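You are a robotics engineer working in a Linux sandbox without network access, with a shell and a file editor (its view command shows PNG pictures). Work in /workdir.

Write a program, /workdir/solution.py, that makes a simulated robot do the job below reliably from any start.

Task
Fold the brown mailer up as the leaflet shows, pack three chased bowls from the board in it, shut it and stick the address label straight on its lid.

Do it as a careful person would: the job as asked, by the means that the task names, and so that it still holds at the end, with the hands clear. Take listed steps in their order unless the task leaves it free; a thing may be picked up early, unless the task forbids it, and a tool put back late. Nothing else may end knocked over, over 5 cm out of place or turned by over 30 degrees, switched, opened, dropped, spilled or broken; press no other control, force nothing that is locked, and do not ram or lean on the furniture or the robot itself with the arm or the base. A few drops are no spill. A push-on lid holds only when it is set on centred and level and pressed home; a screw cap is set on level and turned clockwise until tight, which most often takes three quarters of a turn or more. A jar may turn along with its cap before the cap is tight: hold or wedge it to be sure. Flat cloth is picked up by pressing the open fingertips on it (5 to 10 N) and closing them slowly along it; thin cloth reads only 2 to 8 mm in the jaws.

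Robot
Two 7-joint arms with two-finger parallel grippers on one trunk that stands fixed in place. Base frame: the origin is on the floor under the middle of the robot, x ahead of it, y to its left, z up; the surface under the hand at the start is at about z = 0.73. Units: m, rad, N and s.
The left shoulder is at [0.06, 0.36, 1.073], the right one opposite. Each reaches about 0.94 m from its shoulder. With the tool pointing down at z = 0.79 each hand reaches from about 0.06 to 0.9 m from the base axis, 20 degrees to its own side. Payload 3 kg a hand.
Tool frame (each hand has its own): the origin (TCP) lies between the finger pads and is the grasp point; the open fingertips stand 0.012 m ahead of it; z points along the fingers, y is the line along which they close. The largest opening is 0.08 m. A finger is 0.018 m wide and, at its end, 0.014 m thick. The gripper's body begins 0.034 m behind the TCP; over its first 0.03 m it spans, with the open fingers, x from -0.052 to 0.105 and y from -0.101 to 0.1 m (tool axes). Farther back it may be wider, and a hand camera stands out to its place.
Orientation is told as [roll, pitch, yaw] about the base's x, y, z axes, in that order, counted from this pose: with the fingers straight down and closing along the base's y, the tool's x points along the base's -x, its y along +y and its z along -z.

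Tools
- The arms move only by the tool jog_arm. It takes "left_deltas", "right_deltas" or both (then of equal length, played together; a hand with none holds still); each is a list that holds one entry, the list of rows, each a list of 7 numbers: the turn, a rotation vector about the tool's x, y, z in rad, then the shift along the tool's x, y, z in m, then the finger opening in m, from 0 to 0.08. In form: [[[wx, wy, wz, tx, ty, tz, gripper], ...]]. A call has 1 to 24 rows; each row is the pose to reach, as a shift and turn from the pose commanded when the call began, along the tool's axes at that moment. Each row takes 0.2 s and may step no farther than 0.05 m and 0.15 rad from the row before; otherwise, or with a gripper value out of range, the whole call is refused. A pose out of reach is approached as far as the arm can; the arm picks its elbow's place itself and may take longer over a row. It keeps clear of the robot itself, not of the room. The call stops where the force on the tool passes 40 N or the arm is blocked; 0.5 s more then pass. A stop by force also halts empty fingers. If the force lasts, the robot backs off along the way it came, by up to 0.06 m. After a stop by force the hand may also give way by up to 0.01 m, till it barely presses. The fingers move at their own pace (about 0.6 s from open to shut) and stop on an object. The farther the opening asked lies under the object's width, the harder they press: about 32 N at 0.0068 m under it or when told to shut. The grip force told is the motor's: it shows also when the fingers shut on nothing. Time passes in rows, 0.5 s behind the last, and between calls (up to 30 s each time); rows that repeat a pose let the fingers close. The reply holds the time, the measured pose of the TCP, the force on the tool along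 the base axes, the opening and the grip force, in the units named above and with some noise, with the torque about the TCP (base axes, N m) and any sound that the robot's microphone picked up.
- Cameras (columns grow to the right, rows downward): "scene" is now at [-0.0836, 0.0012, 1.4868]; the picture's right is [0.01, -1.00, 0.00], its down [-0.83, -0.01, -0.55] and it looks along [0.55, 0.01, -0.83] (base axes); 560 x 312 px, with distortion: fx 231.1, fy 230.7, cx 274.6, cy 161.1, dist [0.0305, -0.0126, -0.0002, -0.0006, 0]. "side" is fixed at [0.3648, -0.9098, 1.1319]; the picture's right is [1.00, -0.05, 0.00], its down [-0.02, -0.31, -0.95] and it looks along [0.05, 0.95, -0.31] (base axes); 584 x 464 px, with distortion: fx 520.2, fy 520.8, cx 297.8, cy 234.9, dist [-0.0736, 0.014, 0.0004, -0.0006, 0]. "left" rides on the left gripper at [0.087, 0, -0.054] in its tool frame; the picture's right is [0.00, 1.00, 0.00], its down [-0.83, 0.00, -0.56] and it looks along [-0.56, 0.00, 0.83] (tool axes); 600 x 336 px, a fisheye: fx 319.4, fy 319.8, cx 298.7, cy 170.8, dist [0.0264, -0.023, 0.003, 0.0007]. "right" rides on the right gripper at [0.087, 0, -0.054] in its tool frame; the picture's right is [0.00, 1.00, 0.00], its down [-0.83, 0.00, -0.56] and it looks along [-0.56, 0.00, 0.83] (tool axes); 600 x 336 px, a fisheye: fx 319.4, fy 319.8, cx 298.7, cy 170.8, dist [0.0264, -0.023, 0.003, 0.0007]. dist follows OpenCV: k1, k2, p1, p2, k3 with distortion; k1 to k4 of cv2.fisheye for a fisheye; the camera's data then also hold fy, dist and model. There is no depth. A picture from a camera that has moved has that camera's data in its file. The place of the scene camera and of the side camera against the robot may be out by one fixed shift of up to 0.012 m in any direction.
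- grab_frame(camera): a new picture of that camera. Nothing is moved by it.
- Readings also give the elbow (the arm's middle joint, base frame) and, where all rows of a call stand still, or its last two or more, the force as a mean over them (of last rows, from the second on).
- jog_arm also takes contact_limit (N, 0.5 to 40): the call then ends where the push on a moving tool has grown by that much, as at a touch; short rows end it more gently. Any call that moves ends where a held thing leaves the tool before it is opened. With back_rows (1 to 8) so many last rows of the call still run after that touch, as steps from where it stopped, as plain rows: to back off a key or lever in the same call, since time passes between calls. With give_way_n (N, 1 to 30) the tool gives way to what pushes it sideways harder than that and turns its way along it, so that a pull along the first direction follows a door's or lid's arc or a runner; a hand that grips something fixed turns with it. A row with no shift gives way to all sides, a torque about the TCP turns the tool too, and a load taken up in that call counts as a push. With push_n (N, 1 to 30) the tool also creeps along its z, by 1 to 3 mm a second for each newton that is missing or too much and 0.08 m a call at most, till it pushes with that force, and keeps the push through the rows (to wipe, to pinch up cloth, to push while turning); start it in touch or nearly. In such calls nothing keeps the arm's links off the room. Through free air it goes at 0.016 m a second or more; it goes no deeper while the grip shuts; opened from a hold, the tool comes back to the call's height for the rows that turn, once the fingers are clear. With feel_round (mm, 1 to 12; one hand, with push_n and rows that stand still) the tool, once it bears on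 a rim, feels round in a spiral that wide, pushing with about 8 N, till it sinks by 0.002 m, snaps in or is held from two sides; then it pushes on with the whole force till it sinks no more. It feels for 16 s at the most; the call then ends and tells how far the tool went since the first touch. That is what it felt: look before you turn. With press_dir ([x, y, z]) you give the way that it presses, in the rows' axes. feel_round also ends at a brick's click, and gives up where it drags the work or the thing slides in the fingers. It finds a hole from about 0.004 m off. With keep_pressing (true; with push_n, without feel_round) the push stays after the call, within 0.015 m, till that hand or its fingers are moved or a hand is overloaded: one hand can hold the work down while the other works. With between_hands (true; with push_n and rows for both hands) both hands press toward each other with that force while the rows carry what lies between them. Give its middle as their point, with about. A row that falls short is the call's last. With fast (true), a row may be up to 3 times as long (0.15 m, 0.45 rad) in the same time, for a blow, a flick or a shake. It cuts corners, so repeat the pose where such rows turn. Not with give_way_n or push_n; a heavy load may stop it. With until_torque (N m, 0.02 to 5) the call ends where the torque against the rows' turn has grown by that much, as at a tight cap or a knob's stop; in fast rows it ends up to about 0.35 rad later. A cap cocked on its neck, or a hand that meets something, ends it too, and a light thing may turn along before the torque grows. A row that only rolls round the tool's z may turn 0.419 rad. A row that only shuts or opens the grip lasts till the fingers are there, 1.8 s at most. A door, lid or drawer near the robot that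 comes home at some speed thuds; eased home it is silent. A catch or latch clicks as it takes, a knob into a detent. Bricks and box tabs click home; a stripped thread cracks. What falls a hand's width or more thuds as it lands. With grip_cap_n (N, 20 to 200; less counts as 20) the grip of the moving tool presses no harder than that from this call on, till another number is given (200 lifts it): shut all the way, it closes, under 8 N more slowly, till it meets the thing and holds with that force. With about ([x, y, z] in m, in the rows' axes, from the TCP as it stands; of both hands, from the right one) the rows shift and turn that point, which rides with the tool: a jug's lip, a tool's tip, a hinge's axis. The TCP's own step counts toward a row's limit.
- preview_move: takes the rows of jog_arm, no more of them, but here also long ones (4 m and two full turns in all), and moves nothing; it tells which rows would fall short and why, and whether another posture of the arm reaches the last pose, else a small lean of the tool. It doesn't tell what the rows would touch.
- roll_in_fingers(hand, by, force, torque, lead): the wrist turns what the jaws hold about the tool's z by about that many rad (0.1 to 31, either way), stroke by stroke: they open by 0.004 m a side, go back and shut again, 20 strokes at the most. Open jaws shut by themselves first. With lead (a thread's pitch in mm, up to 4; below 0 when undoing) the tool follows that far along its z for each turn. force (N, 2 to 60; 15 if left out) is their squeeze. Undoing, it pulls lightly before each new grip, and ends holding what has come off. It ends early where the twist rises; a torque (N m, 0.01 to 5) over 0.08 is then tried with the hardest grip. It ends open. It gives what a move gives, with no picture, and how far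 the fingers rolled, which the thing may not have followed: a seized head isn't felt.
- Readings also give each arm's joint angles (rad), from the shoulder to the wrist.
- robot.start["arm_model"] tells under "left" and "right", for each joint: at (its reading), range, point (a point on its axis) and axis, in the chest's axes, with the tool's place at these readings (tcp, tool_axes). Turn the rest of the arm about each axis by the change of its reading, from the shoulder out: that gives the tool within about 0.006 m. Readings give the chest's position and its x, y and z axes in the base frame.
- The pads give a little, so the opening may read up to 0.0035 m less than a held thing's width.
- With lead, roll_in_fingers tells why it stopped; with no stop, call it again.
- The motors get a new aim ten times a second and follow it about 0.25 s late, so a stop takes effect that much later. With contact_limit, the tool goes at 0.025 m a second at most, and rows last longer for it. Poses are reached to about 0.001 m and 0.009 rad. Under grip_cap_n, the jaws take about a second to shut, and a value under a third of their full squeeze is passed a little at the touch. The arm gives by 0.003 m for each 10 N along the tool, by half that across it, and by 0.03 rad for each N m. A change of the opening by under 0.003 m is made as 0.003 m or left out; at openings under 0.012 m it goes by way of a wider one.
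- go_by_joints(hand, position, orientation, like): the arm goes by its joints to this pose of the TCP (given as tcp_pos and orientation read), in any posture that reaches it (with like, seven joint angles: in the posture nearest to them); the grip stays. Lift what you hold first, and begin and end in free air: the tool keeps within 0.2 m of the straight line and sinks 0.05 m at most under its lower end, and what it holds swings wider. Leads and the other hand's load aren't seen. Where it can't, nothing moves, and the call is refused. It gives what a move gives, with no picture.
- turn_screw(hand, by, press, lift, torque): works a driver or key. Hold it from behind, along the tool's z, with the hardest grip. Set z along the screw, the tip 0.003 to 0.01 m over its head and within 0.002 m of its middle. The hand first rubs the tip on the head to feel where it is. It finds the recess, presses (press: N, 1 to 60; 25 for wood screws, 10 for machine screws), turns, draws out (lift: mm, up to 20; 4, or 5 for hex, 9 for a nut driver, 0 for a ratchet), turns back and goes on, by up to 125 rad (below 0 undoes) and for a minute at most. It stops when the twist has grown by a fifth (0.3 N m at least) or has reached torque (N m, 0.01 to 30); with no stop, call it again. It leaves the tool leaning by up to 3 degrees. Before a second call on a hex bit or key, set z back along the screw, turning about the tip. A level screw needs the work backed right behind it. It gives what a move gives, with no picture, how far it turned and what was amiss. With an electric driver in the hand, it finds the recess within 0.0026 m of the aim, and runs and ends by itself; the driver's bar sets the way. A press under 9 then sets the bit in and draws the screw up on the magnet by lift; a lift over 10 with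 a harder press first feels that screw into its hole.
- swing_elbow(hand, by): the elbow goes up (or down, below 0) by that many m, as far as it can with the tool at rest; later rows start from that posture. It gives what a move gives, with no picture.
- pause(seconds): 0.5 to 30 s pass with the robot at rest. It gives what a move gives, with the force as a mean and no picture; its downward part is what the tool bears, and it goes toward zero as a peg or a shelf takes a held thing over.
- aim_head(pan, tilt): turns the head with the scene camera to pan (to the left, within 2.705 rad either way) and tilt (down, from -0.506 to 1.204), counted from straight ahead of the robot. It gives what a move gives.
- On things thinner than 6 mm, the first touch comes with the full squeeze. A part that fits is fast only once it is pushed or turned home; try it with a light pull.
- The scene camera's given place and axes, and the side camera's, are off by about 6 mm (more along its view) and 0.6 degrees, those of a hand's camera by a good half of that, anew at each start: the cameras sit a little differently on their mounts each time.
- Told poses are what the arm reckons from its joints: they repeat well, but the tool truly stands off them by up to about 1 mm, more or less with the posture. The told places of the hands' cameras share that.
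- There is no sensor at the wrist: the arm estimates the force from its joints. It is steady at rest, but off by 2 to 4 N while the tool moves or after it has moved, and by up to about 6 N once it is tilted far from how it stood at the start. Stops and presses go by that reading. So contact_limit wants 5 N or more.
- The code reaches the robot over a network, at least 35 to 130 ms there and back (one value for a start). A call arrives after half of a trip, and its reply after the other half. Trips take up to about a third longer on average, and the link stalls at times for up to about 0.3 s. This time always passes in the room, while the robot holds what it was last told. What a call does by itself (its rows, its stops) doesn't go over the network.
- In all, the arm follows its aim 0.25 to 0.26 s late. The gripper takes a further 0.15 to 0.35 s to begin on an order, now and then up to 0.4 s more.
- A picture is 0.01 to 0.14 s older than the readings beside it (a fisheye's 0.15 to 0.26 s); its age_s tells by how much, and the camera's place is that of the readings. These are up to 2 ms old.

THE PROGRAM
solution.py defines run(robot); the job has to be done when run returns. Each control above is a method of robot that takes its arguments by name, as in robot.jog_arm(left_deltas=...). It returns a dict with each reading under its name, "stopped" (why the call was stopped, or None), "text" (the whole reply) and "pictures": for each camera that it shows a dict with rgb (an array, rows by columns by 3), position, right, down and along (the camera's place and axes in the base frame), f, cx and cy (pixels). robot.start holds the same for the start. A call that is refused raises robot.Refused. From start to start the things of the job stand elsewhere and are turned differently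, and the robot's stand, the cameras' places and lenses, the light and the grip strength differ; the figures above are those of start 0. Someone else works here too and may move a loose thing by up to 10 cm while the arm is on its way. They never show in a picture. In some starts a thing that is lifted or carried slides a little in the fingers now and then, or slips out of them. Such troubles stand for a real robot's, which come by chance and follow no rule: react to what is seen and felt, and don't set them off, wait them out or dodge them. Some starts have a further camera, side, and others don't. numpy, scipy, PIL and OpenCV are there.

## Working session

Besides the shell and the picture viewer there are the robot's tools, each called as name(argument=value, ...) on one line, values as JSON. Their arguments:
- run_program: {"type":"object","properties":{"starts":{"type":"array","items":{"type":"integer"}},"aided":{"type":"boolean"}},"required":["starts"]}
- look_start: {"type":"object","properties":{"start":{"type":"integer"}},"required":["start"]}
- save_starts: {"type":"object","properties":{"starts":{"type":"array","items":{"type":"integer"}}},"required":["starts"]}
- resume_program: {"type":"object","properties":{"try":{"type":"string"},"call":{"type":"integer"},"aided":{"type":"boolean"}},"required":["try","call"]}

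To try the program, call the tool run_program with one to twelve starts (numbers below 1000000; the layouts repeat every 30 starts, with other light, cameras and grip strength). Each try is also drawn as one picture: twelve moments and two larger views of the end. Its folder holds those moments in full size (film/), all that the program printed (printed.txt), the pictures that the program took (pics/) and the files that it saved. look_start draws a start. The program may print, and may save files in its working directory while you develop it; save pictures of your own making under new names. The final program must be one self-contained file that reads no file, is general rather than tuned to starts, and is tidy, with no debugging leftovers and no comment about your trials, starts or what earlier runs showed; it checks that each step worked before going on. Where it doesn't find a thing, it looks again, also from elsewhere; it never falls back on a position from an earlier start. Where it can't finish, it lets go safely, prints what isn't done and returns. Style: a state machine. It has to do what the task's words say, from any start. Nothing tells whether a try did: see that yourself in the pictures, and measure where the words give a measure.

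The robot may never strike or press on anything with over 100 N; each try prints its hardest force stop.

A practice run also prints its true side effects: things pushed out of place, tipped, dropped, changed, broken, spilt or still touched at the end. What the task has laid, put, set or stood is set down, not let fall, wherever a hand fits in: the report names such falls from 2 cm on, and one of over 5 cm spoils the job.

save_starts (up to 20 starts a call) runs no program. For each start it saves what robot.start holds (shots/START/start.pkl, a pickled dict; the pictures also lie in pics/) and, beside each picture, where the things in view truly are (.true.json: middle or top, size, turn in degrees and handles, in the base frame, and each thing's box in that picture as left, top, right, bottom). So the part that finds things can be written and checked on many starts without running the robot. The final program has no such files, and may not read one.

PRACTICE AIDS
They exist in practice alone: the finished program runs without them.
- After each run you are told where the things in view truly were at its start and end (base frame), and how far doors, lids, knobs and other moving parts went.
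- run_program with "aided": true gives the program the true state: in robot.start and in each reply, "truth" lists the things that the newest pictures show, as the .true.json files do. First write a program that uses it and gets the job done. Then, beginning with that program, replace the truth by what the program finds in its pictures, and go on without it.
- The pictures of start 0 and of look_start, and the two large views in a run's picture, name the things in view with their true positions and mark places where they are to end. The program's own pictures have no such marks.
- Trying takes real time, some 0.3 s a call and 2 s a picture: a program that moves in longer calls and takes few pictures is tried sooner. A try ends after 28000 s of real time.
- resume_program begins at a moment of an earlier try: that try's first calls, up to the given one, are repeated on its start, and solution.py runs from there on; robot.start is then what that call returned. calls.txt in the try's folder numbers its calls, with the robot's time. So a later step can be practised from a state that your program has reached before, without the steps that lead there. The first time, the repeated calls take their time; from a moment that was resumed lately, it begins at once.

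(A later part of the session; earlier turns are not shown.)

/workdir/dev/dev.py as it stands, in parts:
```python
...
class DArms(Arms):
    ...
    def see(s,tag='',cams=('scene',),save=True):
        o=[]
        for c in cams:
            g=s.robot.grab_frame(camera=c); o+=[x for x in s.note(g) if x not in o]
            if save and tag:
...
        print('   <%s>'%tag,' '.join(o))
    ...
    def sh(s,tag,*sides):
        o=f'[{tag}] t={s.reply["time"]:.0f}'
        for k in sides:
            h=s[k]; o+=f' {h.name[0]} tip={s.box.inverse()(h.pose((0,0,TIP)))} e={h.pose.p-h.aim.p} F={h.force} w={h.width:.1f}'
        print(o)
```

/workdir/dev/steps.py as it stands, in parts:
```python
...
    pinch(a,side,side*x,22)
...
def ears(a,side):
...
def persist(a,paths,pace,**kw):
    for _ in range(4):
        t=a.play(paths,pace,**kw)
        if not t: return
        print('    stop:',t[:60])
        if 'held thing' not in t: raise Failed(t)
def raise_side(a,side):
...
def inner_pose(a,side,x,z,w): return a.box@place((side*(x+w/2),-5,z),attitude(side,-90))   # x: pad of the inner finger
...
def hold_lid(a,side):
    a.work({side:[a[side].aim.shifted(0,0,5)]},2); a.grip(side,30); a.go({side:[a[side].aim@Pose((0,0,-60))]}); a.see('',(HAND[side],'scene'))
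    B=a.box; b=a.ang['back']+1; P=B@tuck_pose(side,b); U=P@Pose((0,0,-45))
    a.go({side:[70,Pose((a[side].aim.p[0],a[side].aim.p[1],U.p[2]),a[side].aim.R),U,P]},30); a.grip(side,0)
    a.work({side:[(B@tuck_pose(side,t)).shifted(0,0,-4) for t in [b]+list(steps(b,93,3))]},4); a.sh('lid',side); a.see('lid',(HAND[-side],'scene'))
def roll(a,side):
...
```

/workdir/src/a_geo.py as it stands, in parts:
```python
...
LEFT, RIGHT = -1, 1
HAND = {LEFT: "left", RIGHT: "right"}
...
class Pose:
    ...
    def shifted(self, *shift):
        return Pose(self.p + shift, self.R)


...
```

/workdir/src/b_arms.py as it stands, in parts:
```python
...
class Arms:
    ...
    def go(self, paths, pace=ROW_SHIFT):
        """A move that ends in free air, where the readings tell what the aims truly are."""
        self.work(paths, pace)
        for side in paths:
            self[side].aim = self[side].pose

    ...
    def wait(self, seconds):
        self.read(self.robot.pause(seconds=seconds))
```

```bash
cd /workdir; cat dev/dev.py dev/steps.py dev/e15.py dev/mk
```

```text
# ---- dev helpers
import pickle
np.set_printoptions(precision=1,suppress=True,linewidth=200)
def short(n): return ''.join(w[0] for w in n[13:].split()).upper() if 'lid'!=n[13:] else 'LID'
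TN={'front wall':'front','back wall':'back','lid':'lid','tuck flap':'tuck'}
for _s in HAND.values():
    TN.update({f'{_s} front ear':f'{_s} front ear',f'{_s} back ear':f'{_s} back ear',f'{_s} outer wall':f'{_s} outer',f'{_s} wall top':f'{_s} top',f'{_s} inner wall':f'{_s} inner',f'{_s} lid wing':f'{_s} wing'})
PRESET={}
def reach(side,T):
    d=T.inverse()((side*360,60,343))+(0,0,207); return np.hypot(np.hypot(d[0],d[1])-88,d[2])
class DArms(Arms):
    def __init__(s,robot):
        super().__init__(robot); s.ang=dict(PRESET); s.box=Pose(); s.truth={}; s.note(robot.start); s.quiet=False
    def note(s,r):
        o=[]
        for t in r.get('truth') or []:
            s.truth[t['name']]=t
            if 'now' in t and t['name'].startswith('brown'):
                s.ang[TN[t['name'][13:]]]=t['now']
                if abs(t['now'])>0.4: o.append(short(t['name'])+'=%.0f'%t['now'])
            if t['name']=='brown mailer':
                p=TO_TABLE(1000*np.array(t['centre'])); s.box=Pose((p[0],p[1],0),turn(EZ,t['yaw']+90)); o.append(f"M={p[0]:.0f},{p[1]:.0f},{p[2]:.0f},y{t['yaw']+90:.0f},t{t['tilt']}")
        return o
    def see(s,tag='',cams=('scene',),save=True):
        o=[]
        for c in cams:
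            g=s.robot.grab_frame(camera=c); o+=[x for x in s.note(g) if x not in o]
            if save and tag:
                cv2.imwrite(f'{tag}_{c}.png',g['pictures'][c]['rgb'][...,::-1]); pickle.dump({**s.reply,**g},open(f'{tag}_{c}.pkl','wb'))
        print('   <%s>'%tag,' '.join(o))
    def play(s,paths,pace,**kw):
        rows=s.rows(paths,pace); n=len(next(iter(rows.values()))); w=(1e9,'',0); lo=(1e9,0,0)
        for i in range(n):
            q={k:(rows[k][i] if k in rows else (s[k].aim,s[k].opening)) for k in HAND}
            if np.linalg.norm(q[LEFT][0].p-q[RIGHT][0].p)<330:
                d=hh(*q[LEFT],*q[RIGHT])
                if d[0]<w[0]: w=(d[0],d[1],i)
        for k in rows:
            r=max(reach(k,p) for p,_ in rows[k])
            if r>690: print(f'   ?? reach {HAND[k]} {r:.0f}')
        if w[0]<6: print(f'   ?? hand-hand {w[0]:.0f} {w[1]} row {w[2]}/{n}')
        if w[0]<-3: raise Failed('hand-hand')
        t=super().play(paths,pace,**kw)
        for l in s.reply['text'].split('\n'):
            if l and not l.startswith(('time','left_','right_','chest','head','left joints allow','right joints allow','stops so far','stopped in row')): print('   !!',l[:160])
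        return t
    def sh(s,tag,*sides):
        o=f'[{tag}] t={s.reply["time"]:.0f}'
        for k in sides:
            h=s[k]; o+=f' {h.name[0]} tip={s.box.inverse()(h.pose((0,0,TIP)))} e={h.pose.p-h.aim.p} F={h.force} w={h.width:.1f}'
        print(o)

def home(side,z=230): return place((side*300,430,z),attitude(side,-90))
def wall_point(name,x,r,angle,out=MID):
    """point on the outer face of the front/back wall, r from its crease"""
    s=-1 if name=='front' else 1
    return vec(x,s*(HALF_DEPTH+r*cos(angle)+out*sin(angle)),MID+r*sin(angle)-out*cos(angle))
def drag(a,dy):
    B=a.box; R=attitude(RIGHT,0)
    a.go({LEFT:[0,home(LEFT)],RIGHT:[0,B@place((0,40,150),R),B@place((0,40,12),R)]})
    a.work({RIGHT:[B@place((0,40,-2),R)]},3); a.work({RIGHT:[B@place((0,40+dy,-2),R)]},8); a.go({RIGHT:[B@place((0,40+dy,30),R)]})
    a.see('',('right',))
def front(a,top=150):
    B=a.box
    Rr=attitude(RIGHT,65,30,65)
    a.go({RIGHT:[B@place((15,20,15),Rr)]}); a.work({RIGHT:[B@place((15,20,0),Rr)]},3); pass
    tip=(-9,0,TIP); X=-28
    def at(t,r=44):
        R=attitude(LEFT,-90,np.interp(t,(0,30,100,150),(20,30,30,15)),-80)
        return B@place(wall_point('front',X,r,t),R,tip)
    s=at(-12); o=Pose(B((X,-125,0))-s((tip))*vec(1,1,0)+s.p,s.R)
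    a.go({LEFT:[o.shifted(0,0,110),o,s]},30)
    a.work({LEFT:[at(t) for t in steps(-12,140,8)]})
    a.work({LEFT:[at(t) for t in steps(140,top,5)]},3); a.wait(7); a.sh('f',LEFT); a.see('',('left',))
    a.work({LEFT:[at(t) for t in steps(top,70,12)]}); a.go({LEFT:[at(70).shifted(0,-15,70)],RIGHT:[B@place((15,20,100),Rr)]}); a.see('front',('left',))
def pinch_pose(side,x,angle,lean,r=38):
    """tool pose (mailer frame) that holds the front wall at this crease angle"""
    R=attitude(side,0,lean,0)
    return hinge(vec(0,-HALF_DEPTH,MID),-EX,angle-90)@Pose((x,-HALF_DEPTH,MID+r),R)
def pinch(a,side,x,lean,w=30):
    B=a.box; f=a.ang['front']; P=B@pinch_pose(side,x,f,lean)
    a.go({side:[w,P@Pose((0,0,-60)),P]},25); a.grip(side,0); pass
def planw(a,top=60):
    B=a.box; f=a.ang['front']
    Rr=attitude(RIGHT,90,15,45)
    a.go({RIGHT:[B@place((70,100,100),Rr)]})
    pinch(a,LEFT,-70,15)
    a.go({RIGHT:[B@place((70,100,14),Rr)]}); a.work({RIGHT:[B@place((70,100,-2),Rr)]},3); pass
    def at(t): return B@hinge(vec(0,HALF_DEPTH,MID),-EX,t)@pinch_pose(LEFT,-70,f-min(t,10),15)
    a.work({LEFT:[at(t) for t in steps(0,top,4)]}); a.wait(3); pass
    a.work({LEFT:[at(t) for t in steps(top,top/2,5)]}); a.go({RIGHT:[B@place((80,110,40),Rr),B@place((200,110,200),attitude(RIGHT,0))]},25)
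    a.work({LEFT:[at(t) for t in steps(top/2,0,5)]})
    a.work({LEFT:[30]}); a.go({LEFT:[at(0)@Pose((0,0,-70))]}); a.see('w2')
def back1(a,top=100):
    B=a.box; b=a.ang['back']
    H=attitude(LEFT,-90,8,-90)
    R=attitude(RIGHT,-180,45,0)
    def at(t): return B@place(wall_point('back',68,186,t,np.interp(t,(20,90),(38,16))),R)
    s=at(b-3)
    a.go({LEFT:[70,B@place((-30,-22,70),H),B@place((-30,-22,14),H)],RIGHT:[0,s.shifted(90,0,120)]})
    a.work({LEFT:[B@place((-30,-22,-3),H)]},3); pass
    a.go({RIGHT:[s.shifted(50,0,50),s]},25)
    a.work({RIGHT:[at(t) for t in steps(b,top,6)]},20); a.wait(3); pass
    a.work({RIGHT:[at(t) for t in steps(top,40,8)]},25)
    a.go({LEFT:[B@place((-30,-22,80),H)],RIGHT:[at(40).shifted(50,0,50)]},25); a.see('b1r')
def back2(a,top=158):
    B=a.box; b=a.ang['back']
    H=attitude(LEFT,0)
    tip=(9,0,TIP)
    def at(t,r=198): return B@place(wall_point('back',-10,r,t),attitude(RIGHT,-90,np.interp(t,(90,130,150),(0,25,18)),90),tip)
    s=B@place(wall_point('back',-10,215,b)+vec(0,10,-22),attitude(RIGHT,-90),tip)
    a.go({LEFT:[B@place((-198,0,110),H),70,B@place((-198,0,14),H)],RIGHT:[s.shifted(150,0,50),s.shifted(120,0,0),s]})
    a.work({LEFT:[B@place((-198,0,-4),H)]},3); pass
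    a.work({RIGHT:[at(t) for t in steps(b,132,5)]},20); pass
    a.work({RIGHT:[at(132,60),at(134,46)]},12); pass
    a.work({RIGHT:[at(t,46) for t in steps(134,top,5)]},4); a.wait(6); pass
    a.work({RIGHT:[at(132,46),at(130,198)]+[at(t) for t in steps(130,78,8)]},20); a.go({RIGHT:[at(78).shifted(0,10,60)],LEFT:[B@place((-198,0,110),H)]}); a.see('b')
def support(R,direction,boxes):
    """how far the boxes reach from the fingertip centre along `direction`"""
    d=R.T@direction
    return max((np.where(d>0,hi,lo)-(0,0,TIP))@d for lo,hi in boxes)
def against(point,normal,R,opening=0):
    """tool pose whose closed fingertips touch the plane through `point` from the side `normal`"""
    return place(point+normal*support(R,-normal,hand_boxes(opening)[:2]),R)
def table_att(side,rows,t):
    rows=np.array(rows,float); lx=rows[:,2]*cos(rows[:,3]); ly=rows[:,2]*sin(rows[:,3])
    h,x,y=[np.interp(t,rows[:,0],c) for c in (rows[:,1],lx,ly)]
    return attitude(side,h,np.hypot(x,y),np.degrees(np.arctan2(y,x)))
def pad_against(point,normal,R,w):
    k=1 if R[:,1]@normal>0 else -1
    d=R.T@-normal
    return place(point+normal*(9*abs(d[0])-20*min(d[2],0)),R,(0,k*w/2,TIP))
def ear_pose(a,side,wall,t,rows):
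    nm=part(side,wall+' ear'); F=fold({**a.ang,nm:t})[nm]; R=table_att(side,rows,t)
    if wall=='back': return a.box@pad_against(F((side*np.interp(t,(40,136),(145,150)),81,0)),-F.R[:,2],R,80)
    return a.box@against(F((side*143,-79,0)),-F.R[:,2],R)
def report(a,T,w,ang,skip=()):
    return worst(hcard(T,w,{**a.ang,**ang},a.box,skip),2)
BE=[(-24,8,18,-5),(0,0,18,0),(15,-20,18,-15),(30,-40,18,-20),(45,-50,18,-20),(80,-60,18,-20),(100,-80,22,-30),(115,-90,24,-40),(135,-90,24,-50),(145,-90,23,-65)]
FE=[(-40,-150,15,-90),(50,-150,15,-90),(80,-135,15,-90),(110,-120,15,-90),(130,-105,12,-30),(150,-105,15,30)]
def hold(a,side,x=66):
    pinch(a,side,side*x,22)
    a.work({side:[a[side].aim.shifted(0,0,-6)]},2); pass
def ears(a,side):
    a.ang.setdefault('back',87)
    def stroke(wall,rows,t0,t1,t2,inn,out):
        at=lambda t: ear_pose(a,side,wall,t,rows)
        s=at(t0)
        a.go({side:[80 if wall=='back' else 0]+[s.shifted(*(a.box.R@(vec(side,1,1)*v))) for v in inn]+[s]},40)
        a.work({side:[at(t) for t in steps(t0,t1,10)]},10); a.wait(3); 
        a.work({side:[at(t) for t in steps(t1,t2,12)]},14); s=at(t2)
        a.go({side:[s.shifted(*(a.box.R@(vec(side,1,1)*v))) for v in out]},30); a.see('',(HAND[side],))
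    stroke('back',BE,-23,136,66,[(50,-5,120),(18,0,50)],[(20,-10,70)])
    stroke('front',FE,-45,145,72,[(0,0,70)],[(0,0,70)])
def side_point(side,angles,d,out=0.0):
    """point of the side chain's outer face, d from its first crease"""
    x=HALF_WIDTH+d; nm=part(side,'outer' if d<=WALL_HEIGHT else 'inner')
    F=fold(dict(zip([part(side,n) for n in ('outer','top','inner')],angles)))[nm]
    return F((side*x,-5,-out)),-F.R[:,2]
def persist(a,paths,pace,**kw):
    for _ in range(4):
        t=a.play(paths,pace,**kw)
        if not t: return
        print('    stop:',t[:60])
        if 'held thing' not in t: raise Failed(t)
def raise_side(a,side):
    B=a.box; H=a[-side].aim; S=vec(side,1,1)
    s=B@place(S*(218,-3,15),attitude(side,-180,20,0))
    a.go({side:[0,s.shifted(*(S*(25,0,110))),s.shifted(*(S*(12,0,40)))]})
    a.work({-side:[H.shifted(0,0,48)]},6)
    a.go({side:[s.shifted(*(S*(12,0,0))),s]},15)
    def at1(t):
        p,n=side_point(side,(t,0,0),111.3)
        return B@place(p+vec(0,0,-20)+S*(np.interp(t,(15,50),(0,0)),0,0),attitude(side,-180,np.interp(t,(20,40),(22,30)),0))
    a.work({-side:[H],side:[at1(20)]},4); a.sh('down',LEFT,RIGHT)
    def at2(t):
        p,n=side_point(side,(t,0,0),96)
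        return B@against(p,n,attitude(side,np.interp(t,(50,80),(-170,-90)),np.interp(t,(50,80),(28,0)),0))
    a.work({side:[at1(t) for t in steps(20,50,6)]+[at2(t) for t in steps(50,92,5)]},10); a.wait(2)
    a.go({side:[chain_pose(a,side,t,0) for t in steps(92,38,10)]},15); a.see('raised',(HAND[side],))
def inner_pose(a,side,x,z,w): return a.box@place((side*(x+w/2),-5,z),attitude(side,-90))   # x: pad of the inner finger
def chain_pose(a,side,t,w):
    p,_=side_point(side,(t,0,0),111.3)
    return inner_pose(a,side,side*p[0]+14,p[2]-17,w)
def tuck_pose(side,t):
    return hinge(vec(0,HALF_DEPTH,MID),EX,t-90)@Pose((side*35,HALF_DEPTH,MID+203),attitude(side,0,15,0))
def hold_lid(a,side):
    a.work({side:[a[side].aim.shifted(0,0,5)]},2); a.grip(side,30); a.go({side:[a[side].aim@Pose((0,0,-60))]}); a.see('',(HAND[side],'scene'))
    B=a.box; b=a.ang['back']+1; P=B@tuck_pose(side,b); U=P@Pose((0,0,-45))
    a.go({side:[70,Pose((a[side].aim.p[0],a[side].aim.p[1],U.p[2]),a[side].aim.R),U,P]},30); a.grip(side,0)
    a.work({side:[(B@tuck_pose(side,t)).shifted(0,0,-4) for t in [b]+list(steps(b,93,3))]},4); a.sh('lid',side); a.see('lid',(HAND[-side],'scene'))
def roll(a,side):
    w=56; inner=lambda x,z,w: inner_pose(a,side,x,z,w)
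    a.go({side:[chain_pose(a,side,38,0).shifted(side*28,0,0)]}); a.go({side:[w,chain_pose(a,side,38,w)]})
    def at3(t):
        p,n=side_point(side,(90,t,0),WALL_HEIGHT+np.interp(t,(0,90),(40,46)))
        return inner(side*p[0]+14,p[2],w)
    a.work({side:[chain_pose(a,side,t,w) for t in steps(38,90,6)]+[at3(t) for t in steps(0,92,8)]},8); a.wait(2); a.sh('over',LEFT,RIGHT); a.see('over',(HAND[side],))
    a.work({side:[inner(64,42,w)]},4)
    persist(a,{side:[42,inner(63,40,42),inner(63,13,42)]},4); a.see('deep',(HAND[side],))
    for w in (30,20,12,0):
        persist(a,{side:[w,inner(105-max(w,9),13,max(w,9))]},3); a.wait(1); a.sh(f'w{w}',side); a.see(f'w{w}',(HAND[side],))
    persist(a,{side:[30]},3); a.go({side:[a[side].aim.shifted(0,0,80)]},20); a.see('rolled',(HAND[side],'scene'))
def trace(tag,items,skip=()):
    best={}
    for k,(T,w,ang) in items:
        for n,(d,b) in hcard(T,w,ang,skip=skip).items():
            if d<best.get(n,(9e9,))[0]: best[n]=(d,b,k)
    print(tag,' '.join(f'{n}:{b}={d:.0f}@{k:.0f}' for n,(d,b,k) in sorted(best.items(),key=lambda t:t[1][0])[:4]))
PRESET={"front":90,"back":22}
def run(robot):
    a=DArms(robot)
    drag(a,-48); front(a,165); planw(a); back1(a); back2(a)
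    a.go({LEFT:[0,a.box@place((-220,0,160),attitude(LEFT,-150))],RIGHT:[a.box@place((90,-60,260),attitude(RIGHT,0))]}); a.see('',('right','scene'))
    hold(a,RIGHT); ears(a,LEFT); raise_side(a,LEFT); hold_lid(a,RIGHT); roll(a,LEFT)
#!/bin/bash
cd /workdir; cat src/a_geo.py src/b_arms.py dev/chk.py dev/dev.py $(for f in "$@"; do echo dev/$f; done) > solution.py; python3 -c "import ast;ast.parse(open('solution.py').read())"
```

run_program(starts=[19], aided=true)

```text
start 19: the program crashed; ended at 133 s after 54 calls; force stops 1, the hardest at 77 N; side effects: parcel front is still touched; parcel left roll is still touched; picture: runs/030_start19/film.png
truly, at the start (base frame, m): brown mailer middle [0.546, 0.001, 0.731], turned -90.0 degrees; chased bowl middle [0.619, 0.35, 0.751], turned -71.0 degrees; brown mailer inside top [0.55, 0.001, 0.733], turned -90.0 degrees; chased bowl middle [0.529, 0.318, 0.751], turned -71.0 degrees; chased bowl middle [0.709, 0.381, 0.751], turned -71.0 degrees; address label middle [0.528, -0.323, 0.805], turned -92.0 degrees; brown mailer right front ear middle [0.462, -0.125, 0.731], turned to -0.0 degrees (shut 90.0, open 0.0); brown mailer front wall middle [0.461, 0.001, 0.731], turned to 0.0 degrees (shut 90.0, open 0.0); brown mailer right outer wall middle [0.546, -0.129, 0.731], turned to -0.0 degrees (shut 90.0, open 0.0); brown mailer right wall top middle [0.546, -0.159, 0.731], turned to 0.0 degrees (shut 90.0, open 0.0); brown mailer right inner wall middle [0.546, -0.188, 0.731], turned to 0.0 degrees (shut 90.0, open 0.0); brown mailer right back ear middle [0.631, -0.125, 0.731], turned to 0.0 degrees (shut 90.0, open 0.0); brown mailer back wall middle [0.632, 0.001, 0.731], turned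 to -0.0 degrees (shut 90.0, open 0.0); brown mailer left front ear middle [0.462, 0.127, 0.731], turned to -0.0 degrees (shut 90.0, open 0.0); brown mailer left outer wall middle [0.546, 0.131, 0.731], turned to -0.0 degrees (shut 90.0, open 0.0); board middle [0.619, 0.35, 0.735], turned -71.0 degrees
truly, at the end (base frame, m): brown mailer middle [0.51, 0.004, 0.732], turned -89.0 degrees; chased bowl middle [0.619, 0.35, 0.751], turned -71.0 degrees; brown mailer inside top [0.514, 0.004, 0.733], turned -89.0 degrees; chased bowl middle [0.529, 0.318, 0.751], turned -71.0 degrees; chased bowl middle [0.709, 0.381, 0.751], turned -71.0 degrees; address label middle [0.528, -0.323, 0.805], turned -92.0 degrees; brown mailer left back ear middle [0.575, 0.131, 0.756], turned to -12.2 degrees (shut 90.0, open 0.0); brown mailer right front ear middle [0.439, -0.118, 0.757], turned to -34.3 degrees (shut 90.0, open 0.0); brown mailer left wall top middle [0.507, 0.164, 0.731], turned to -0.0 degrees (shut 90.0, open 0.0); brown mailer left outer wall middle [0.508, 0.134, 0.731], turned to -0.0 degrees (shut 90.0, open 0.0); brown mailer front wall middle [0.452, 0.003, 0.758], turned to 92.0 degrees (shut 90.0, open 0.0); brown mailer left inner wall middle [0.507, 0.193, 0.732], turned to 0.1 degrees (shut 90.0, open 0.0); brown mailer right outer wall middle [0.512, -0.126, 0.732], turned to 0.0 degrees (shut 90.0, open 0.0); brown mailer left lid wing middle [0.58, 0.117, 0.843], turned to -0.5 degrees (shut 90.0, open 0.0); brown mailer right wall top middle [0.513, -0.156, 0.732], turned to -0.0 degrees (shut 90.0, open 0.0); brown mailer left front ear middle [0.435, 0.124, 0.757], turned to -33.7 degrees (shut 90.0, open 0.0)
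truly, parts that move: brown mailer right front ear turns from 90 (shut) to 0 (open) degrees: -0 at the start, -63.3 to -0 on the way, -34.3 at the end; brown mailer front wall turns from 90 (shut) to 0 (open) degrees: 0 at the start, 0 to 156.1 on the way, 92 at the end; brown mailer right outer wall turns from 90 (shut) to 0 (open) degrees: -0 at the start, -0 to 0.4 on the way, 0 at the end; brown mailer right wall top turns from 90 (shut) to 0 (open) degrees: 0 at the start, 0 to 0 on the way, -0 at the end; brown mailer right inner wall turns from 90 (shut) to 0 (open) degrees: 0 at the start, 0 to 0 on the way, -0 at the end; brown mailer right back ear turns from 90 (shut) to 0 (open) degrees: 0 at the start, -30 to 0.5 on the way, -12.2 at the end; brown mailer back wall turns from 90 (shut) to 0 (open) degrees: -0 at the start, -0 to 148.8 on the way, 85.8 at the end; brown mailer left front ear turns from 90 (shut) to 0 (open) degrees: -0 at the start, -62 to -0 on the way, -33.7 at the end
   <> M=-2,504,2,y0,t0
[f] t=32 l tip=[-26.9 -25.3  16.3] e=[1.1 0.2 4.3] F=[-0.1 -5.2  9.4] w=0.0
   <> M=-3,509,1,y-1,t0 FW=156 LFE=-62 RFE=-63
   <front> M=-3,509,2,y-1,t0 FW=92 LFE=-34 RFE=-34
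   <w2> M=-2,508,1,y-1,t0 LFE=-34 FW=92 BW=21 RLW=1 RBE=0
   <b1r> M=-5,511,1,y1,t0 FW=92 RLW=-1 LFE=-34 BW=48 TF=1 LID=1 RFE=-34
   <b> M=-4,509,1,y1,t0 TF=1 LBE=-12 LFE=-34 LID=2 RLW=-1
   <> M=-4,509,1,y1,t0 TF=1 LBE=-12 LFE=-34 RLW=-1 LID=2
Traceback (most recent call last):
  File "solution.py", line 559, in run
    hold(a,RIGHT); ears(a,LEFT); raise_side(a,LEFT); hold_lid(a,RIGHT); roll(a,LEFT)
                   ~~~~^^^^^^^^
  File "solution.py", line 497, in ears
    stroke('back',BE,-23,136,66,[(50,-5,120),(18,0,50)],[(20,-10,70)])
    ~~~~~~^^^^^^^^^^^^^^^^^^^^^^^^^^^^^^^^^^^^^^^^^^^^^^^^^^^^^^^^^^^^
  File "solution.py", line 493, in stroke
    a.go({side:[80 if wall=='back' else 0]+[s.shifted(*(a.box.R@(vec(side,1,1)*v))) for v in inn]+[s]},40)
    ~~~~^^^^^^^^^^^^^^^^^^^^^^^^^^^^^^^^^^^^^^^^^^^^^^^^^^^^^^^^^^^^^^^^^^^^^^^^^^^^^^^^^^^^^^^^^^^^^^^^^^
  File "solution.py", line 282, in go
    self.work(paths, pace)
    ~~~~~~~~~^^^^^^^^^^^^^
  File "solution.py", line 278, in work
    raise Failed(f"a move was stopped: {trouble}")
<run_path>.Failed: a move was stopped: stopped in row 23 (left hand): the force on the tool passed its limit at 77 N (the readings are from after the stop); the commanded pose is now the measured one
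```

View /workdir/runs/030_start19/film.png

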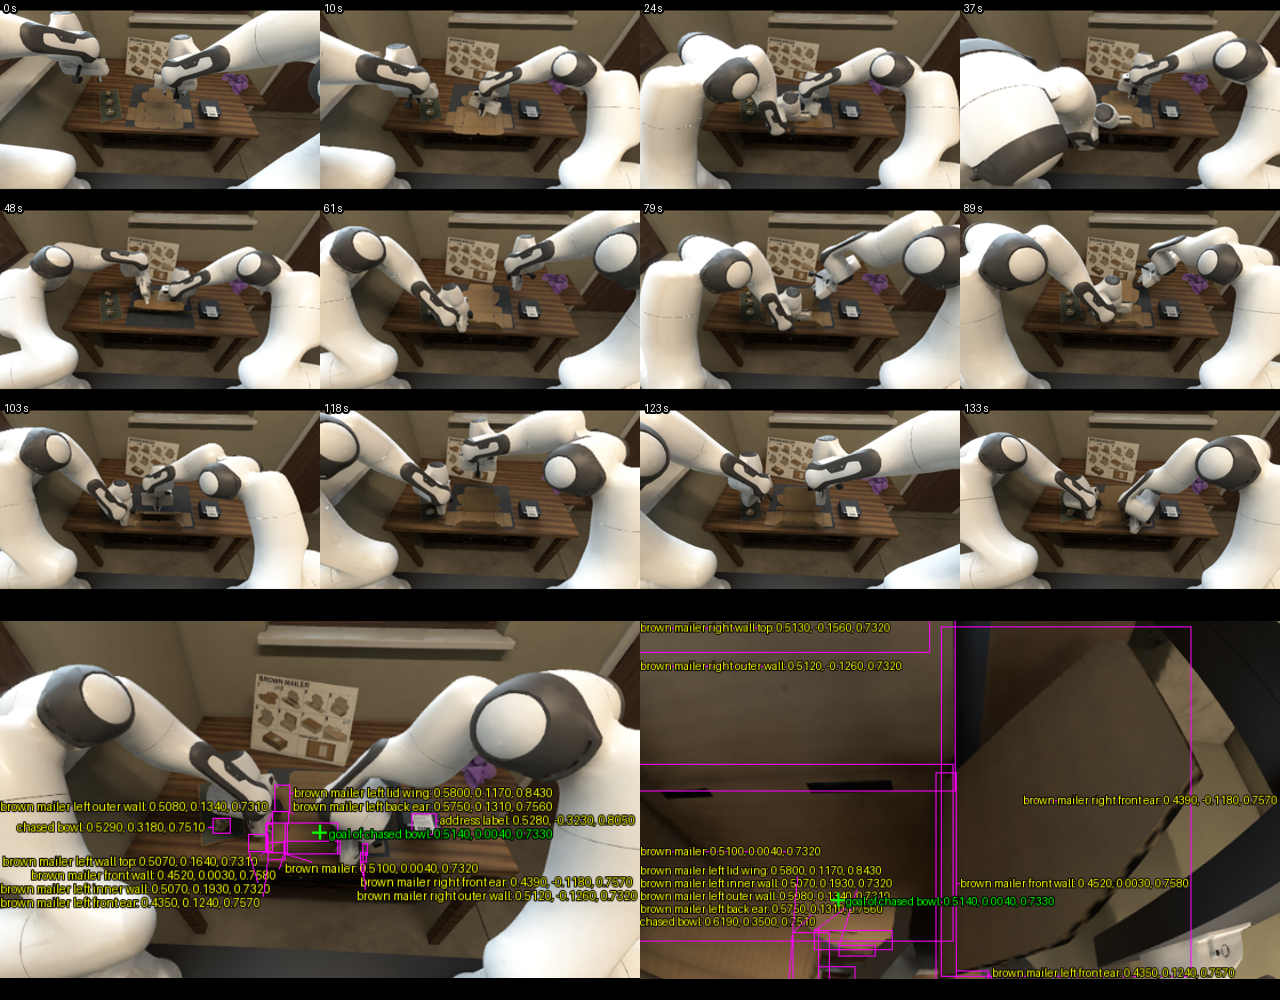

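```bash
cd /workdir; tail -8 runs/030_start19/calls.txt | cut -c1-200; ls runs/030_start19 runs/030_start19/film; cat dev/chk.py; cat dev/fake.py
```

```text
47 118.0 s grab_frame
48 122.4 s jog_arm
49 122.5 s grab_frame
50 122.6 s grab_frame
51 125.4 s jog_arm
52 126.6 s jog_arm
53 127.8 s jog_arm
54 133.2 s jog_arm
runs/030_start19:
b1r_scene.pkl
b1r_scene.png
b_scene.pkl
b_scene.png
calls.txt
film
film.png
front_left.pkl
front_left.png
pics
printed.txt
solution.py
w2_scene.pkl
w2_scene.png

runs/030_start19/film:
00_0s.png
01_10s.png
02_24s.png
03_37s.png
04_48s.png
05_61s.png
06_79s.png
07_89s.png
08_103s.png
09_118s.png
10_123s.png
11_133s.png

# ---- dev only: clearance checks
def _poly_pts(P,d=3.0):
    xy=P[:,:2]; lo=xy.min(0); hi=xy.max(0); out=[]
    for a,b in zip(xy,np.roll(xy,-1,0)):
        n=max(2,int(np.linalg.norm(b-a)/d)); out+=list(np.linspace(a,b,n,endpoint=False))
    for x in np.arange(lo[0]+3,hi[0],6):
        for y in np.arange(lo[1]+3,hi[1],6):
            if cv2.pointPolygonTest(xy.astype(np.float32),(float(x),float(y)),False)>0: out.append((x,y))
    out=np.array(out); return np.c_[out,np.full(len(out),MID)]
PPTS={n:_poly_pts(v[3]) for n,v in PANELS.items()}
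BOXN=['tip','tip','fin','fin','fin2','fin2','body','body2','block','stalk','cam','wrist']
def box_sdf(P,B):
    c=(B[:,0]+B[:,1])/2; h=(B[:,1]-B[:,0])/2
    q=np.abs(P[:,None,:]-c)-h
    d=np.linalg.norm(np.maximum(q,0),axis=2)+np.minimum(q.max(2),0)
    q=np.stack([np.hypot(P[:,0],P[:,1])-44,q[:,-1,2]],1)
    d[:,-1]=np.linalg.norm(np.maximum(q,0),axis=1)+np.minimum(q.max(1),0)
    return d
_hp={}
def hand_pts(w):
    w=round(w)
    if w not in _hp:
        out=[];lab=[]
        for i,(lo,hi) in enumerate(hand_boxes(w)[:-1]):
            g=np.stack(np.meshgrid(*[np.linspace(a,b,max(2,int((b-a)/9)+1)) for a,b in zip(lo,hi)],indexing='ij'),-1).reshape(-1,3)
            e=((np.abs(g-lo)<1e-6)|(np.abs(g-hi)<1e-6)).sum(1)>=2
            out+=list(g[e]); lab+=[i]*e.sum()
        for z in np.linspace(-108,-270,10):
            for a in range(0,360,24): out.append((44*cos(a),44*sin(a),z)); lab.append(11)
        _hp[w]=(np.array(out),np.array(lab))
    return _hp[w]
def hh(A,wa,B,wb):
    best=(1e9,'')
    for (A,wa,B,wb,sw) in ((A,wa,B,wb,0),(B,wb,A,wa,1)):
        P,l=hand_pts(wa); d=box_sdf((B.inverse()@A)(P),hand_boxes(wb)); i,j=np.unravel_index(d.argmin(),d.shape)
        n=(BOXN[l[i]],BOXN[j])
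        if d[i,j]<best[0]: best=(d[i,j],'/'.join(n[::-1] if sw else n))
    return best
def hcard(T,w,angles,frame=Pose(),skip=()):
    """clearance of each panel to the hand; fingers are ignored on the panels in skip"""
    F=fold(angles); out={}; B=hand_boxes(w); Ti=T.inverse()@frame
    for n in PANELS:
        d=box_sdf((Ti@F[n])(PPTS[n]),B).min(0)-MID
        if n in skip: d[:6]=1e3
        out[n]=(d.min(),BOXN[d.argmin()])
    return out
def worst(d,k=2):
    return ' '.join(f'{n}:{v[1]}={v[0]:.0f}' for n,v in sorted(d.items(),key=lambda t:t[1][0])[:k])
def henv(T,w):
    P,l=hand_pts(w); Q=T(P); m=l>=2
    lo=Q[m][:,2].min(); low=Q[Q[:,2]<85]; low2=Q[Q[:,2]<38]
    return lo,(low[:,0].min(),low[:,0].max()) if len(low) else (0,0),(low2[:,0].min(),low2[:,0].max()) if len(low2) else (0,0)
"""dry run: fake.py [try] -> runs solution.py against a kinematic stand-in, from the last pickled picture of that try"""
import sys,pickle,runpy,numpy as np,os,glob
from scipy.spatial.transform import Rotation as Rot
D=np.diag([-1.,1,-1])
class Fake:
    class Refused(Exception): pass
    def __init__(s,start):
        s.start=start; s.st={k:v for k,v in start.items() if k!='truth'}; s.st['text']=''; s.st['stopped']=None; s.first=True; s.n=0
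    def jog_arm(s,**kw):
        s.n+=1
        for h in('left','right'):
            if h+'_deltas' in kw:
                rows=np.array(kw[h+'_deltas'][0]); assert len(rows)<=24
                prev=np.zeros(7)
                for r in rows:
                    assert np.linalg.norm(r[3:6]-prev[3:6])<=0.05,'shift'; assert (Rot.from_rotvec(prev[:3]).inv()*Rot.from_rotvec(r[:3])).magnitude()<=0.15,'turn'; assert 0<=r[6]<=0.08; prev=r
                R=Rot.from_euler('xyz',s.st[h+'_orientation']).as_matrix()@D
                s.st[h+'_tcp_pos']=list(np.array(s.st[h+'_tcp_pos'])+R@r[3:6]); s.st[h+'_orientation']=list(Rot.from_matrix(R@Rot.from_rotvec(r[:3]).as_matrix()@D).as_euler('xyz')); s.st[h+'_gripper_width']=r[6]
        s.st['time']+=0.5+0.2*len(rows); return dict(s.st)
    def pause(s,seconds): s.st['time']+=seconds; return dict(s.st)
    def aim_head(s,**k): return dict(s.st)
    def grab_frame(s,camera):
        r=dict(s.st); r['pictures']={camera:next(iter(s.start['pictures'].values()))}; return r
f=sys.argv[1]
start={**pickle.load(open('/workdir/shots/19/start.pkl','rb')),**pickle.load(open(f,'rb'))}
os.makedirs('/tmp/fake',exist_ok=True); os.chdir('/tmp/fake')
runpy.run_path('/workdir/solution.py')['run'](Fake(start))
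```

```bash
cd /workdir; cat > dev/e16.py <<'E'
PRESET={"front":92,"back":86,"left back ear":-12,"right back ear":-12,"left front ear":-34,"right front ear":-34}
def run(robot):
    a=DArms(robot); a[LEFT].opening=0; a[RIGHT].opening=0
    a.see('',('right','scene'))
    hold(a,RIGHT); ears(a,LEFT); raise_side(a,LEFT); hold_lid(a,RIGHT); roll(a,LEFT)
E
dev/mk steps.py e16.py
```

```text
(no output)
```

resume_program(try="030_start19", call=50, aided=true)

```text
start 19: the program ran to its end; ended at 227 s after 62 calls; force stops 0; side effects: parcel flap is still touched; picture: runs/031_start19/film.png
truly, at the start (base frame, m): brown mailer middle [0.546, 0.001, 0.731], turned -90.0 degrees; chased bowl middle [0.619, 0.35, 0.751], turned -71.0 degrees; brown mailer inside top [0.55, 0.001, 0.733], turned -90.0 degrees; chased bowl middle [0.529, 0.318, 0.751], turned -71.0 degrees; chased bowl middle [0.709, 0.381, 0.751], turned -71.0 degrees; address label middle [0.528, -0.323, 0.805], turned -92.0 degrees; brown mailer right front ear middle [0.462, -0.125, 0.731], turned to -0.0 degrees (shut 90.0, open 0.0); brown mailer front wall middle [0.461, 0.001, 0.731], turned to 0.0 degrees (shut 90.0, open 0.0); brown mailer right outer wall middle [0.546, -0.129, 0.731], turned to -0.0 degrees (shut 90.0, open 0.0); brown mailer right wall top middle [0.546, -0.159, 0.731], turned to 0.0 degrees (shut 90.0, open 0.0); brown mailer right inner wall middle [0.546, -0.188, 0.731], turned to 0.0 degrees (shut 90.0, open 0.0); brown mailer right back ear middle [0.631, -0.125, 0.731], turned to 0.0 degrees (shut 90.0, open 0.0); brown mailer back wall middle [0.632, 0.001, 0.731], turned to -0.0 degrees (shut 90.0, open 0.0); brown mailer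 left front ear middle [0.462, 0.127, 0.731], turned to -0.0 degrees (shut 90.0, open 0.0); brown mailer left outer wall middle [0.546, 0.131, 0.731], turned to -0.0 degrees (shut 90.0, open 0.0); board middle [0.619, 0.35, 0.735], turned -71.0 degrees
truly, at the end (base frame, m): brown mailer middle [0.506, 0.003, 0.732], turned -88.0 degrees; chased bowl middle [0.619, 0.35, 0.751], turned -71.0 degrees; brown mailer inside top [0.51, 0.003, 0.733], turned -88.0 degrees; chased bowl middle [0.529, 0.318, 0.751], turned -71.0 degrees; chased bowl middle [0.709, 0.381, 0.751], turned -71.0 degrees; address label middle [0.528, -0.323, 0.805], turned -92.0 degrees; brown mailer tuck flap middle [0.56, 0.004, 0.922], turned to 1.3 degrees (shut 90.0, open 0.0); brown mailer left inner wall middle [0.503, 0.111, 0.784], turned to 62.5 degrees (shut 90.0, open 0.0); brown mailer left lid wing middle [0.56, 0.115, 0.844], turned to 0.0 degrees (shut 90.0, open 0.0); brown mailer left wall top middle [0.502, 0.138, 0.777], turned to 56.2 degrees (shut 90.0, open 0.0); brown mailer left front ear middle [0.471, 0.103, 0.757], turned to 87.7 degrees (shut 90.0, open 0.0); brown mailer left outer wall middle [0.503, 0.123, 0.753], turned to 51.3 degrees (shut 90.0, open 0.0); brown mailer left back ear middle [0.536, 0.105, 0.757], turned to 87.0 degrees (shut 90.0, open 0.0); brown mailer lid middle [0.563, 0.004, 0.842], turned to 1.5 degrees (shut 90.0, open 0.0); brown mailer right lid wing middle [0.566, -0.107, 0.844], turned to -1.3 degrees (shut 90.0, open 0.0); brown mailer front wall middle [0.448, 0.001, 0.758], turned to 91.0 degrees (shut 90.0, open 0.0)
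truly, parts that move: brown mailer right front ear turns from 90 (shut) to 0 (open) degrees: -0 at the start, -63.3 to -0 on the way, -34.3 at the end; brown mailer front wall turns from 90 (shut) to 0 (open) degrees: 0 at the start, 0 to 156.1 on the way, 91 at the end; brown mailer right outer wall turns from 90 (shut) to 0 (open) degrees: -0 at the start, -0 to 0.4 on the way, 0.2 at the end; brown mailer right wall top turns from 90 (shut) to 0 (open) degrees: 0 at the start, 0 to 0 on the way, -0 at the end; brown mailer right inner wall turns from 90 (shut) to 0 (open) degrees: 0 at the start, 0 to 0 on the way, -0 at the end; brown mailer right back ear turns from 90 (shut) to 0 (open) degrees: 0 at the start, -30 to 0.5 on the way, -12.2 at the end; brown mailer back wall turns from 90 (shut) to 0 (open) degrees: -0 at the start, -0 to 148.8 on the way, 90.5 at the end; brown mailer left front ear turns from 90 (shut) to 0 (open) degrees: -0 at the start, -62 to 143.3 on the way, 87.7 at the end
   <> M=-4,509,1,y1,t0 TF=1 LBE=-12 LFE=-34 RLW=-1 LID=2
   ?? hand-hand 3 body2/block row 21/22
   <> M=-5,511,2,y1,t0 RFE=-34 FW=92 LBE=75 LFE=-34
   <> M=-5,511,2,y1,t0 RFE=-34 FW=92 LFE=81 LBE=75
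[down] t=171 l tip=[-210.3   -4.    19.7] e=[-2.   1.   1.5] F=[-8.9  1.3  1.5] w=0.0 r tip=[ 65.8 -60.2  27.5] e=[ 2.8 -0.6  5.3] F=[12.1 -5.8 16.1] w=2.9
   <raised> M=-4,512,2,y1,t0 LIW=1 RFE=-34 LWT=13 FW=92 LOW=41 LFE=88 LBE=75
   <> M=-5,510,1,y1,t0 LIW=1 LWT=13 RFE=-34 LOW=41 FW=92 LBE=75 LFE=88
[lid] t=194 r tip=[ 31.6  50.  193.2] e=[-0.5  1.   4.3] F=[-1.8  2.1  8.6] w=2.8
   <lid> M=-4,506,2,y1,t0 TF=0 LIW=1 LWT=13 LOW=37 LID=4 LBE=84 LFE=88 RLW=-1 BW=89 M=-4,506,1,y1,t0
[over] t=206 l tip=[-98.7  -4.4  56.1] e=[0.5 0.5 1.5] F=[-1.8 -0.2  3.3] w=56.4 r tip=[ 30.9  53.9 193.2] e=[-0.2  0.9  4.3] F=[ 0.9  1.4 10.4] w=2.8
   <over> M=-3,506,1,y2,t0 LWT=82 LIW=10 TF=1 LOW=90 LFE=90 LBE=90 LID=4 RLW=-1 FW=91
   <deep> M=-3,506,2,y1,t0 LIW=43 LOW=90 LFE=90 LWT=98 TF=1 LBE=90 LID=3 FW=91 BW=89
    stop: stopped in row 3 (left hand): the held thing left the tool; 
[w30] t=214 l tip=[-90.1  -4.7  13.4] e=[-0.1  0.3  0.4] F=[ 1.6 -1.2  1.3] w=28.2
   <w30> M=-3,508,2,y1,t0 LIW=56 LOW=90 LFE=90 LWT=99 LBE=90 LID=3 FW=91 BW=90
[w20] t=218 l tip=[-94.2  -5.6  14.1] e=[ 0.6 -0.5  1.1] F=[ 0.8 -0.3  1.7] w=21.8
   <w20> M=-4,508,2,y1,t0 LIW=76 LOW=89 LFE=90 LWT=88 LBE=90 LID=3 FW=91 BW=90
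[w12] t=220 l tip=[-97.5  -5.3  13.8] e=[ 1.4 -0.3  0.8] F=[ 2.6 -0.4  2.5] w=13.1
   <w12> M=-4,508,2,y1,t0 LOW=90 LIW=104 LFE=90 LWT=71 LBE=90 LID=2 FW=91 BW=90
[w0] t=223 l tip=[-99.4  -5.5  13.9] e=[ 1.1 -0.4  0.9] F=[ 3.1 -2.1  2.8] w=9.1
   <w0> M=-4,507,2,y1,t0 LOW=90 LIW=110 LFE=90 LWT=70 TF=1 LBE=90 LID=2 FW=91 BW=91
   <rolled> M=-3,506,2,y1,t0 TF=1 LIW=62 LWT=56 LFE=88 LOW=51 LBE=87 LID=2 RLW=-1 FW=91 M=-3,506,2,y2,t0
```

```bash
cd /workdir; tail -24 runs/031_start19/calls.txt | cut -c1-100; python3 - <<'E'
import cv2,numpy as np
ims=[cv2.imread(f'runs/031_start19/{t}_left.png') for t in ('deep','w20','w0','rolled')]
cv2.imwrite('v/a.png',np.vstack([np.hstack(ims[:2]),np.hstack(ims[2:])]))
E
```

```text
89 201.2 s jog_arm
90 203.0 s jog_arm
91 205.6 s pause
92 205.7 s grab_frame
93 207.2 s jog_arm
94 210.3 s jog_arm
95 210.4 s grab_frame
96 212.1 s jog_arm
97 212.9 s jog_arm
98 214.5 s pause
99 214.6 s grab_frame
100 216.1 s jog_arm
101 217.7 s pause
102 217.8 s grab_frame
103 218.8 s jog_arm
104 220.4 s pause
105 220.5 s grab_frame
106 221.8 s jog_arm
107 223.4 s pause
108 223.5 s grab_frame
109 225.1 s jog_arm
110 226.5 s jog_arm
111 226.6 s grab_frame
112 226.8 s grab_frame
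```

View /workdir/v/a.png

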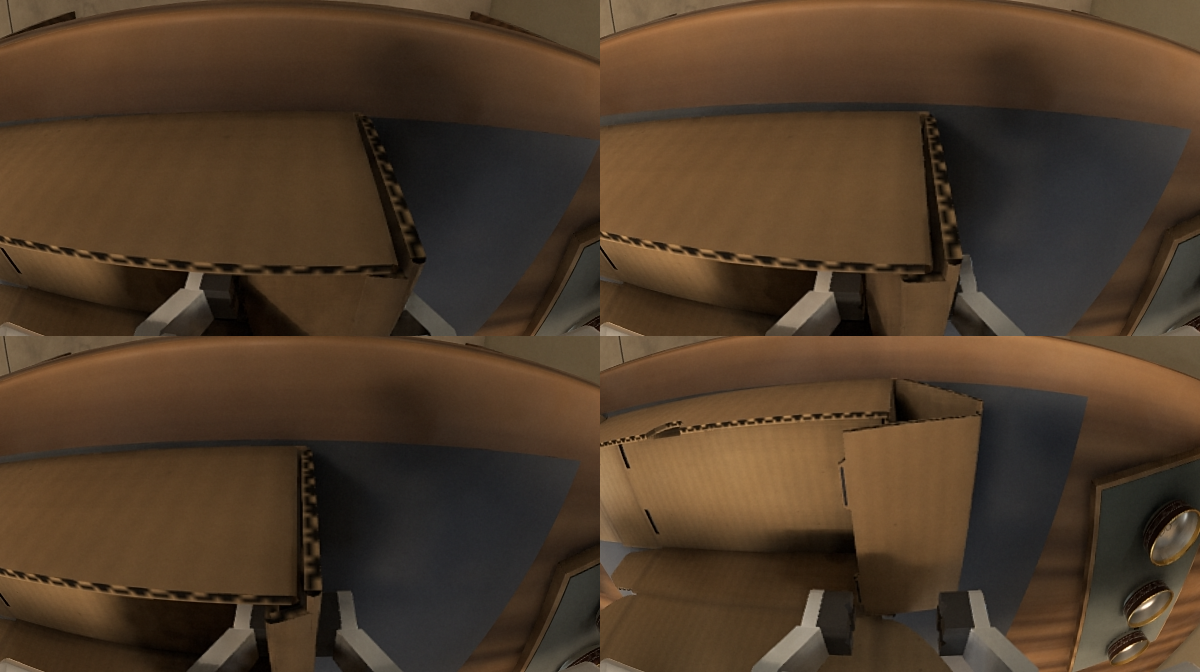

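```bash
cd /workdir; cat > dev/e17.py <<'E'
PRESET={"front":92,"back":90}
def run(robot):
    a=DArms(robot); a[LEFT].opening=12; a[RIGHT].opening=0
    a.see('',('left',)); side=LEFT
    inner=lambda x,z,w: inner_pose(a,side,x,z,w)
    for z in (10,7,4,1):
        persist(a,{side:[inner(94,z,12)]},2); a.wait(1); a.sh(f'z{z}',side); a.see('',(HAND[side],))
    persist(a,{side:[0]},2); a.wait(1); a.sh(f'shut',side); a.see('',(HAND[side],))
    persist(a,{side:[30]},3); a.go({side:[a[side].aim.shifted(0,0,80)]},20); a.see('rolled',(HAND[side],'scene'))
E
dev/mk steps.py e17.py
```

```text
(no output)
```

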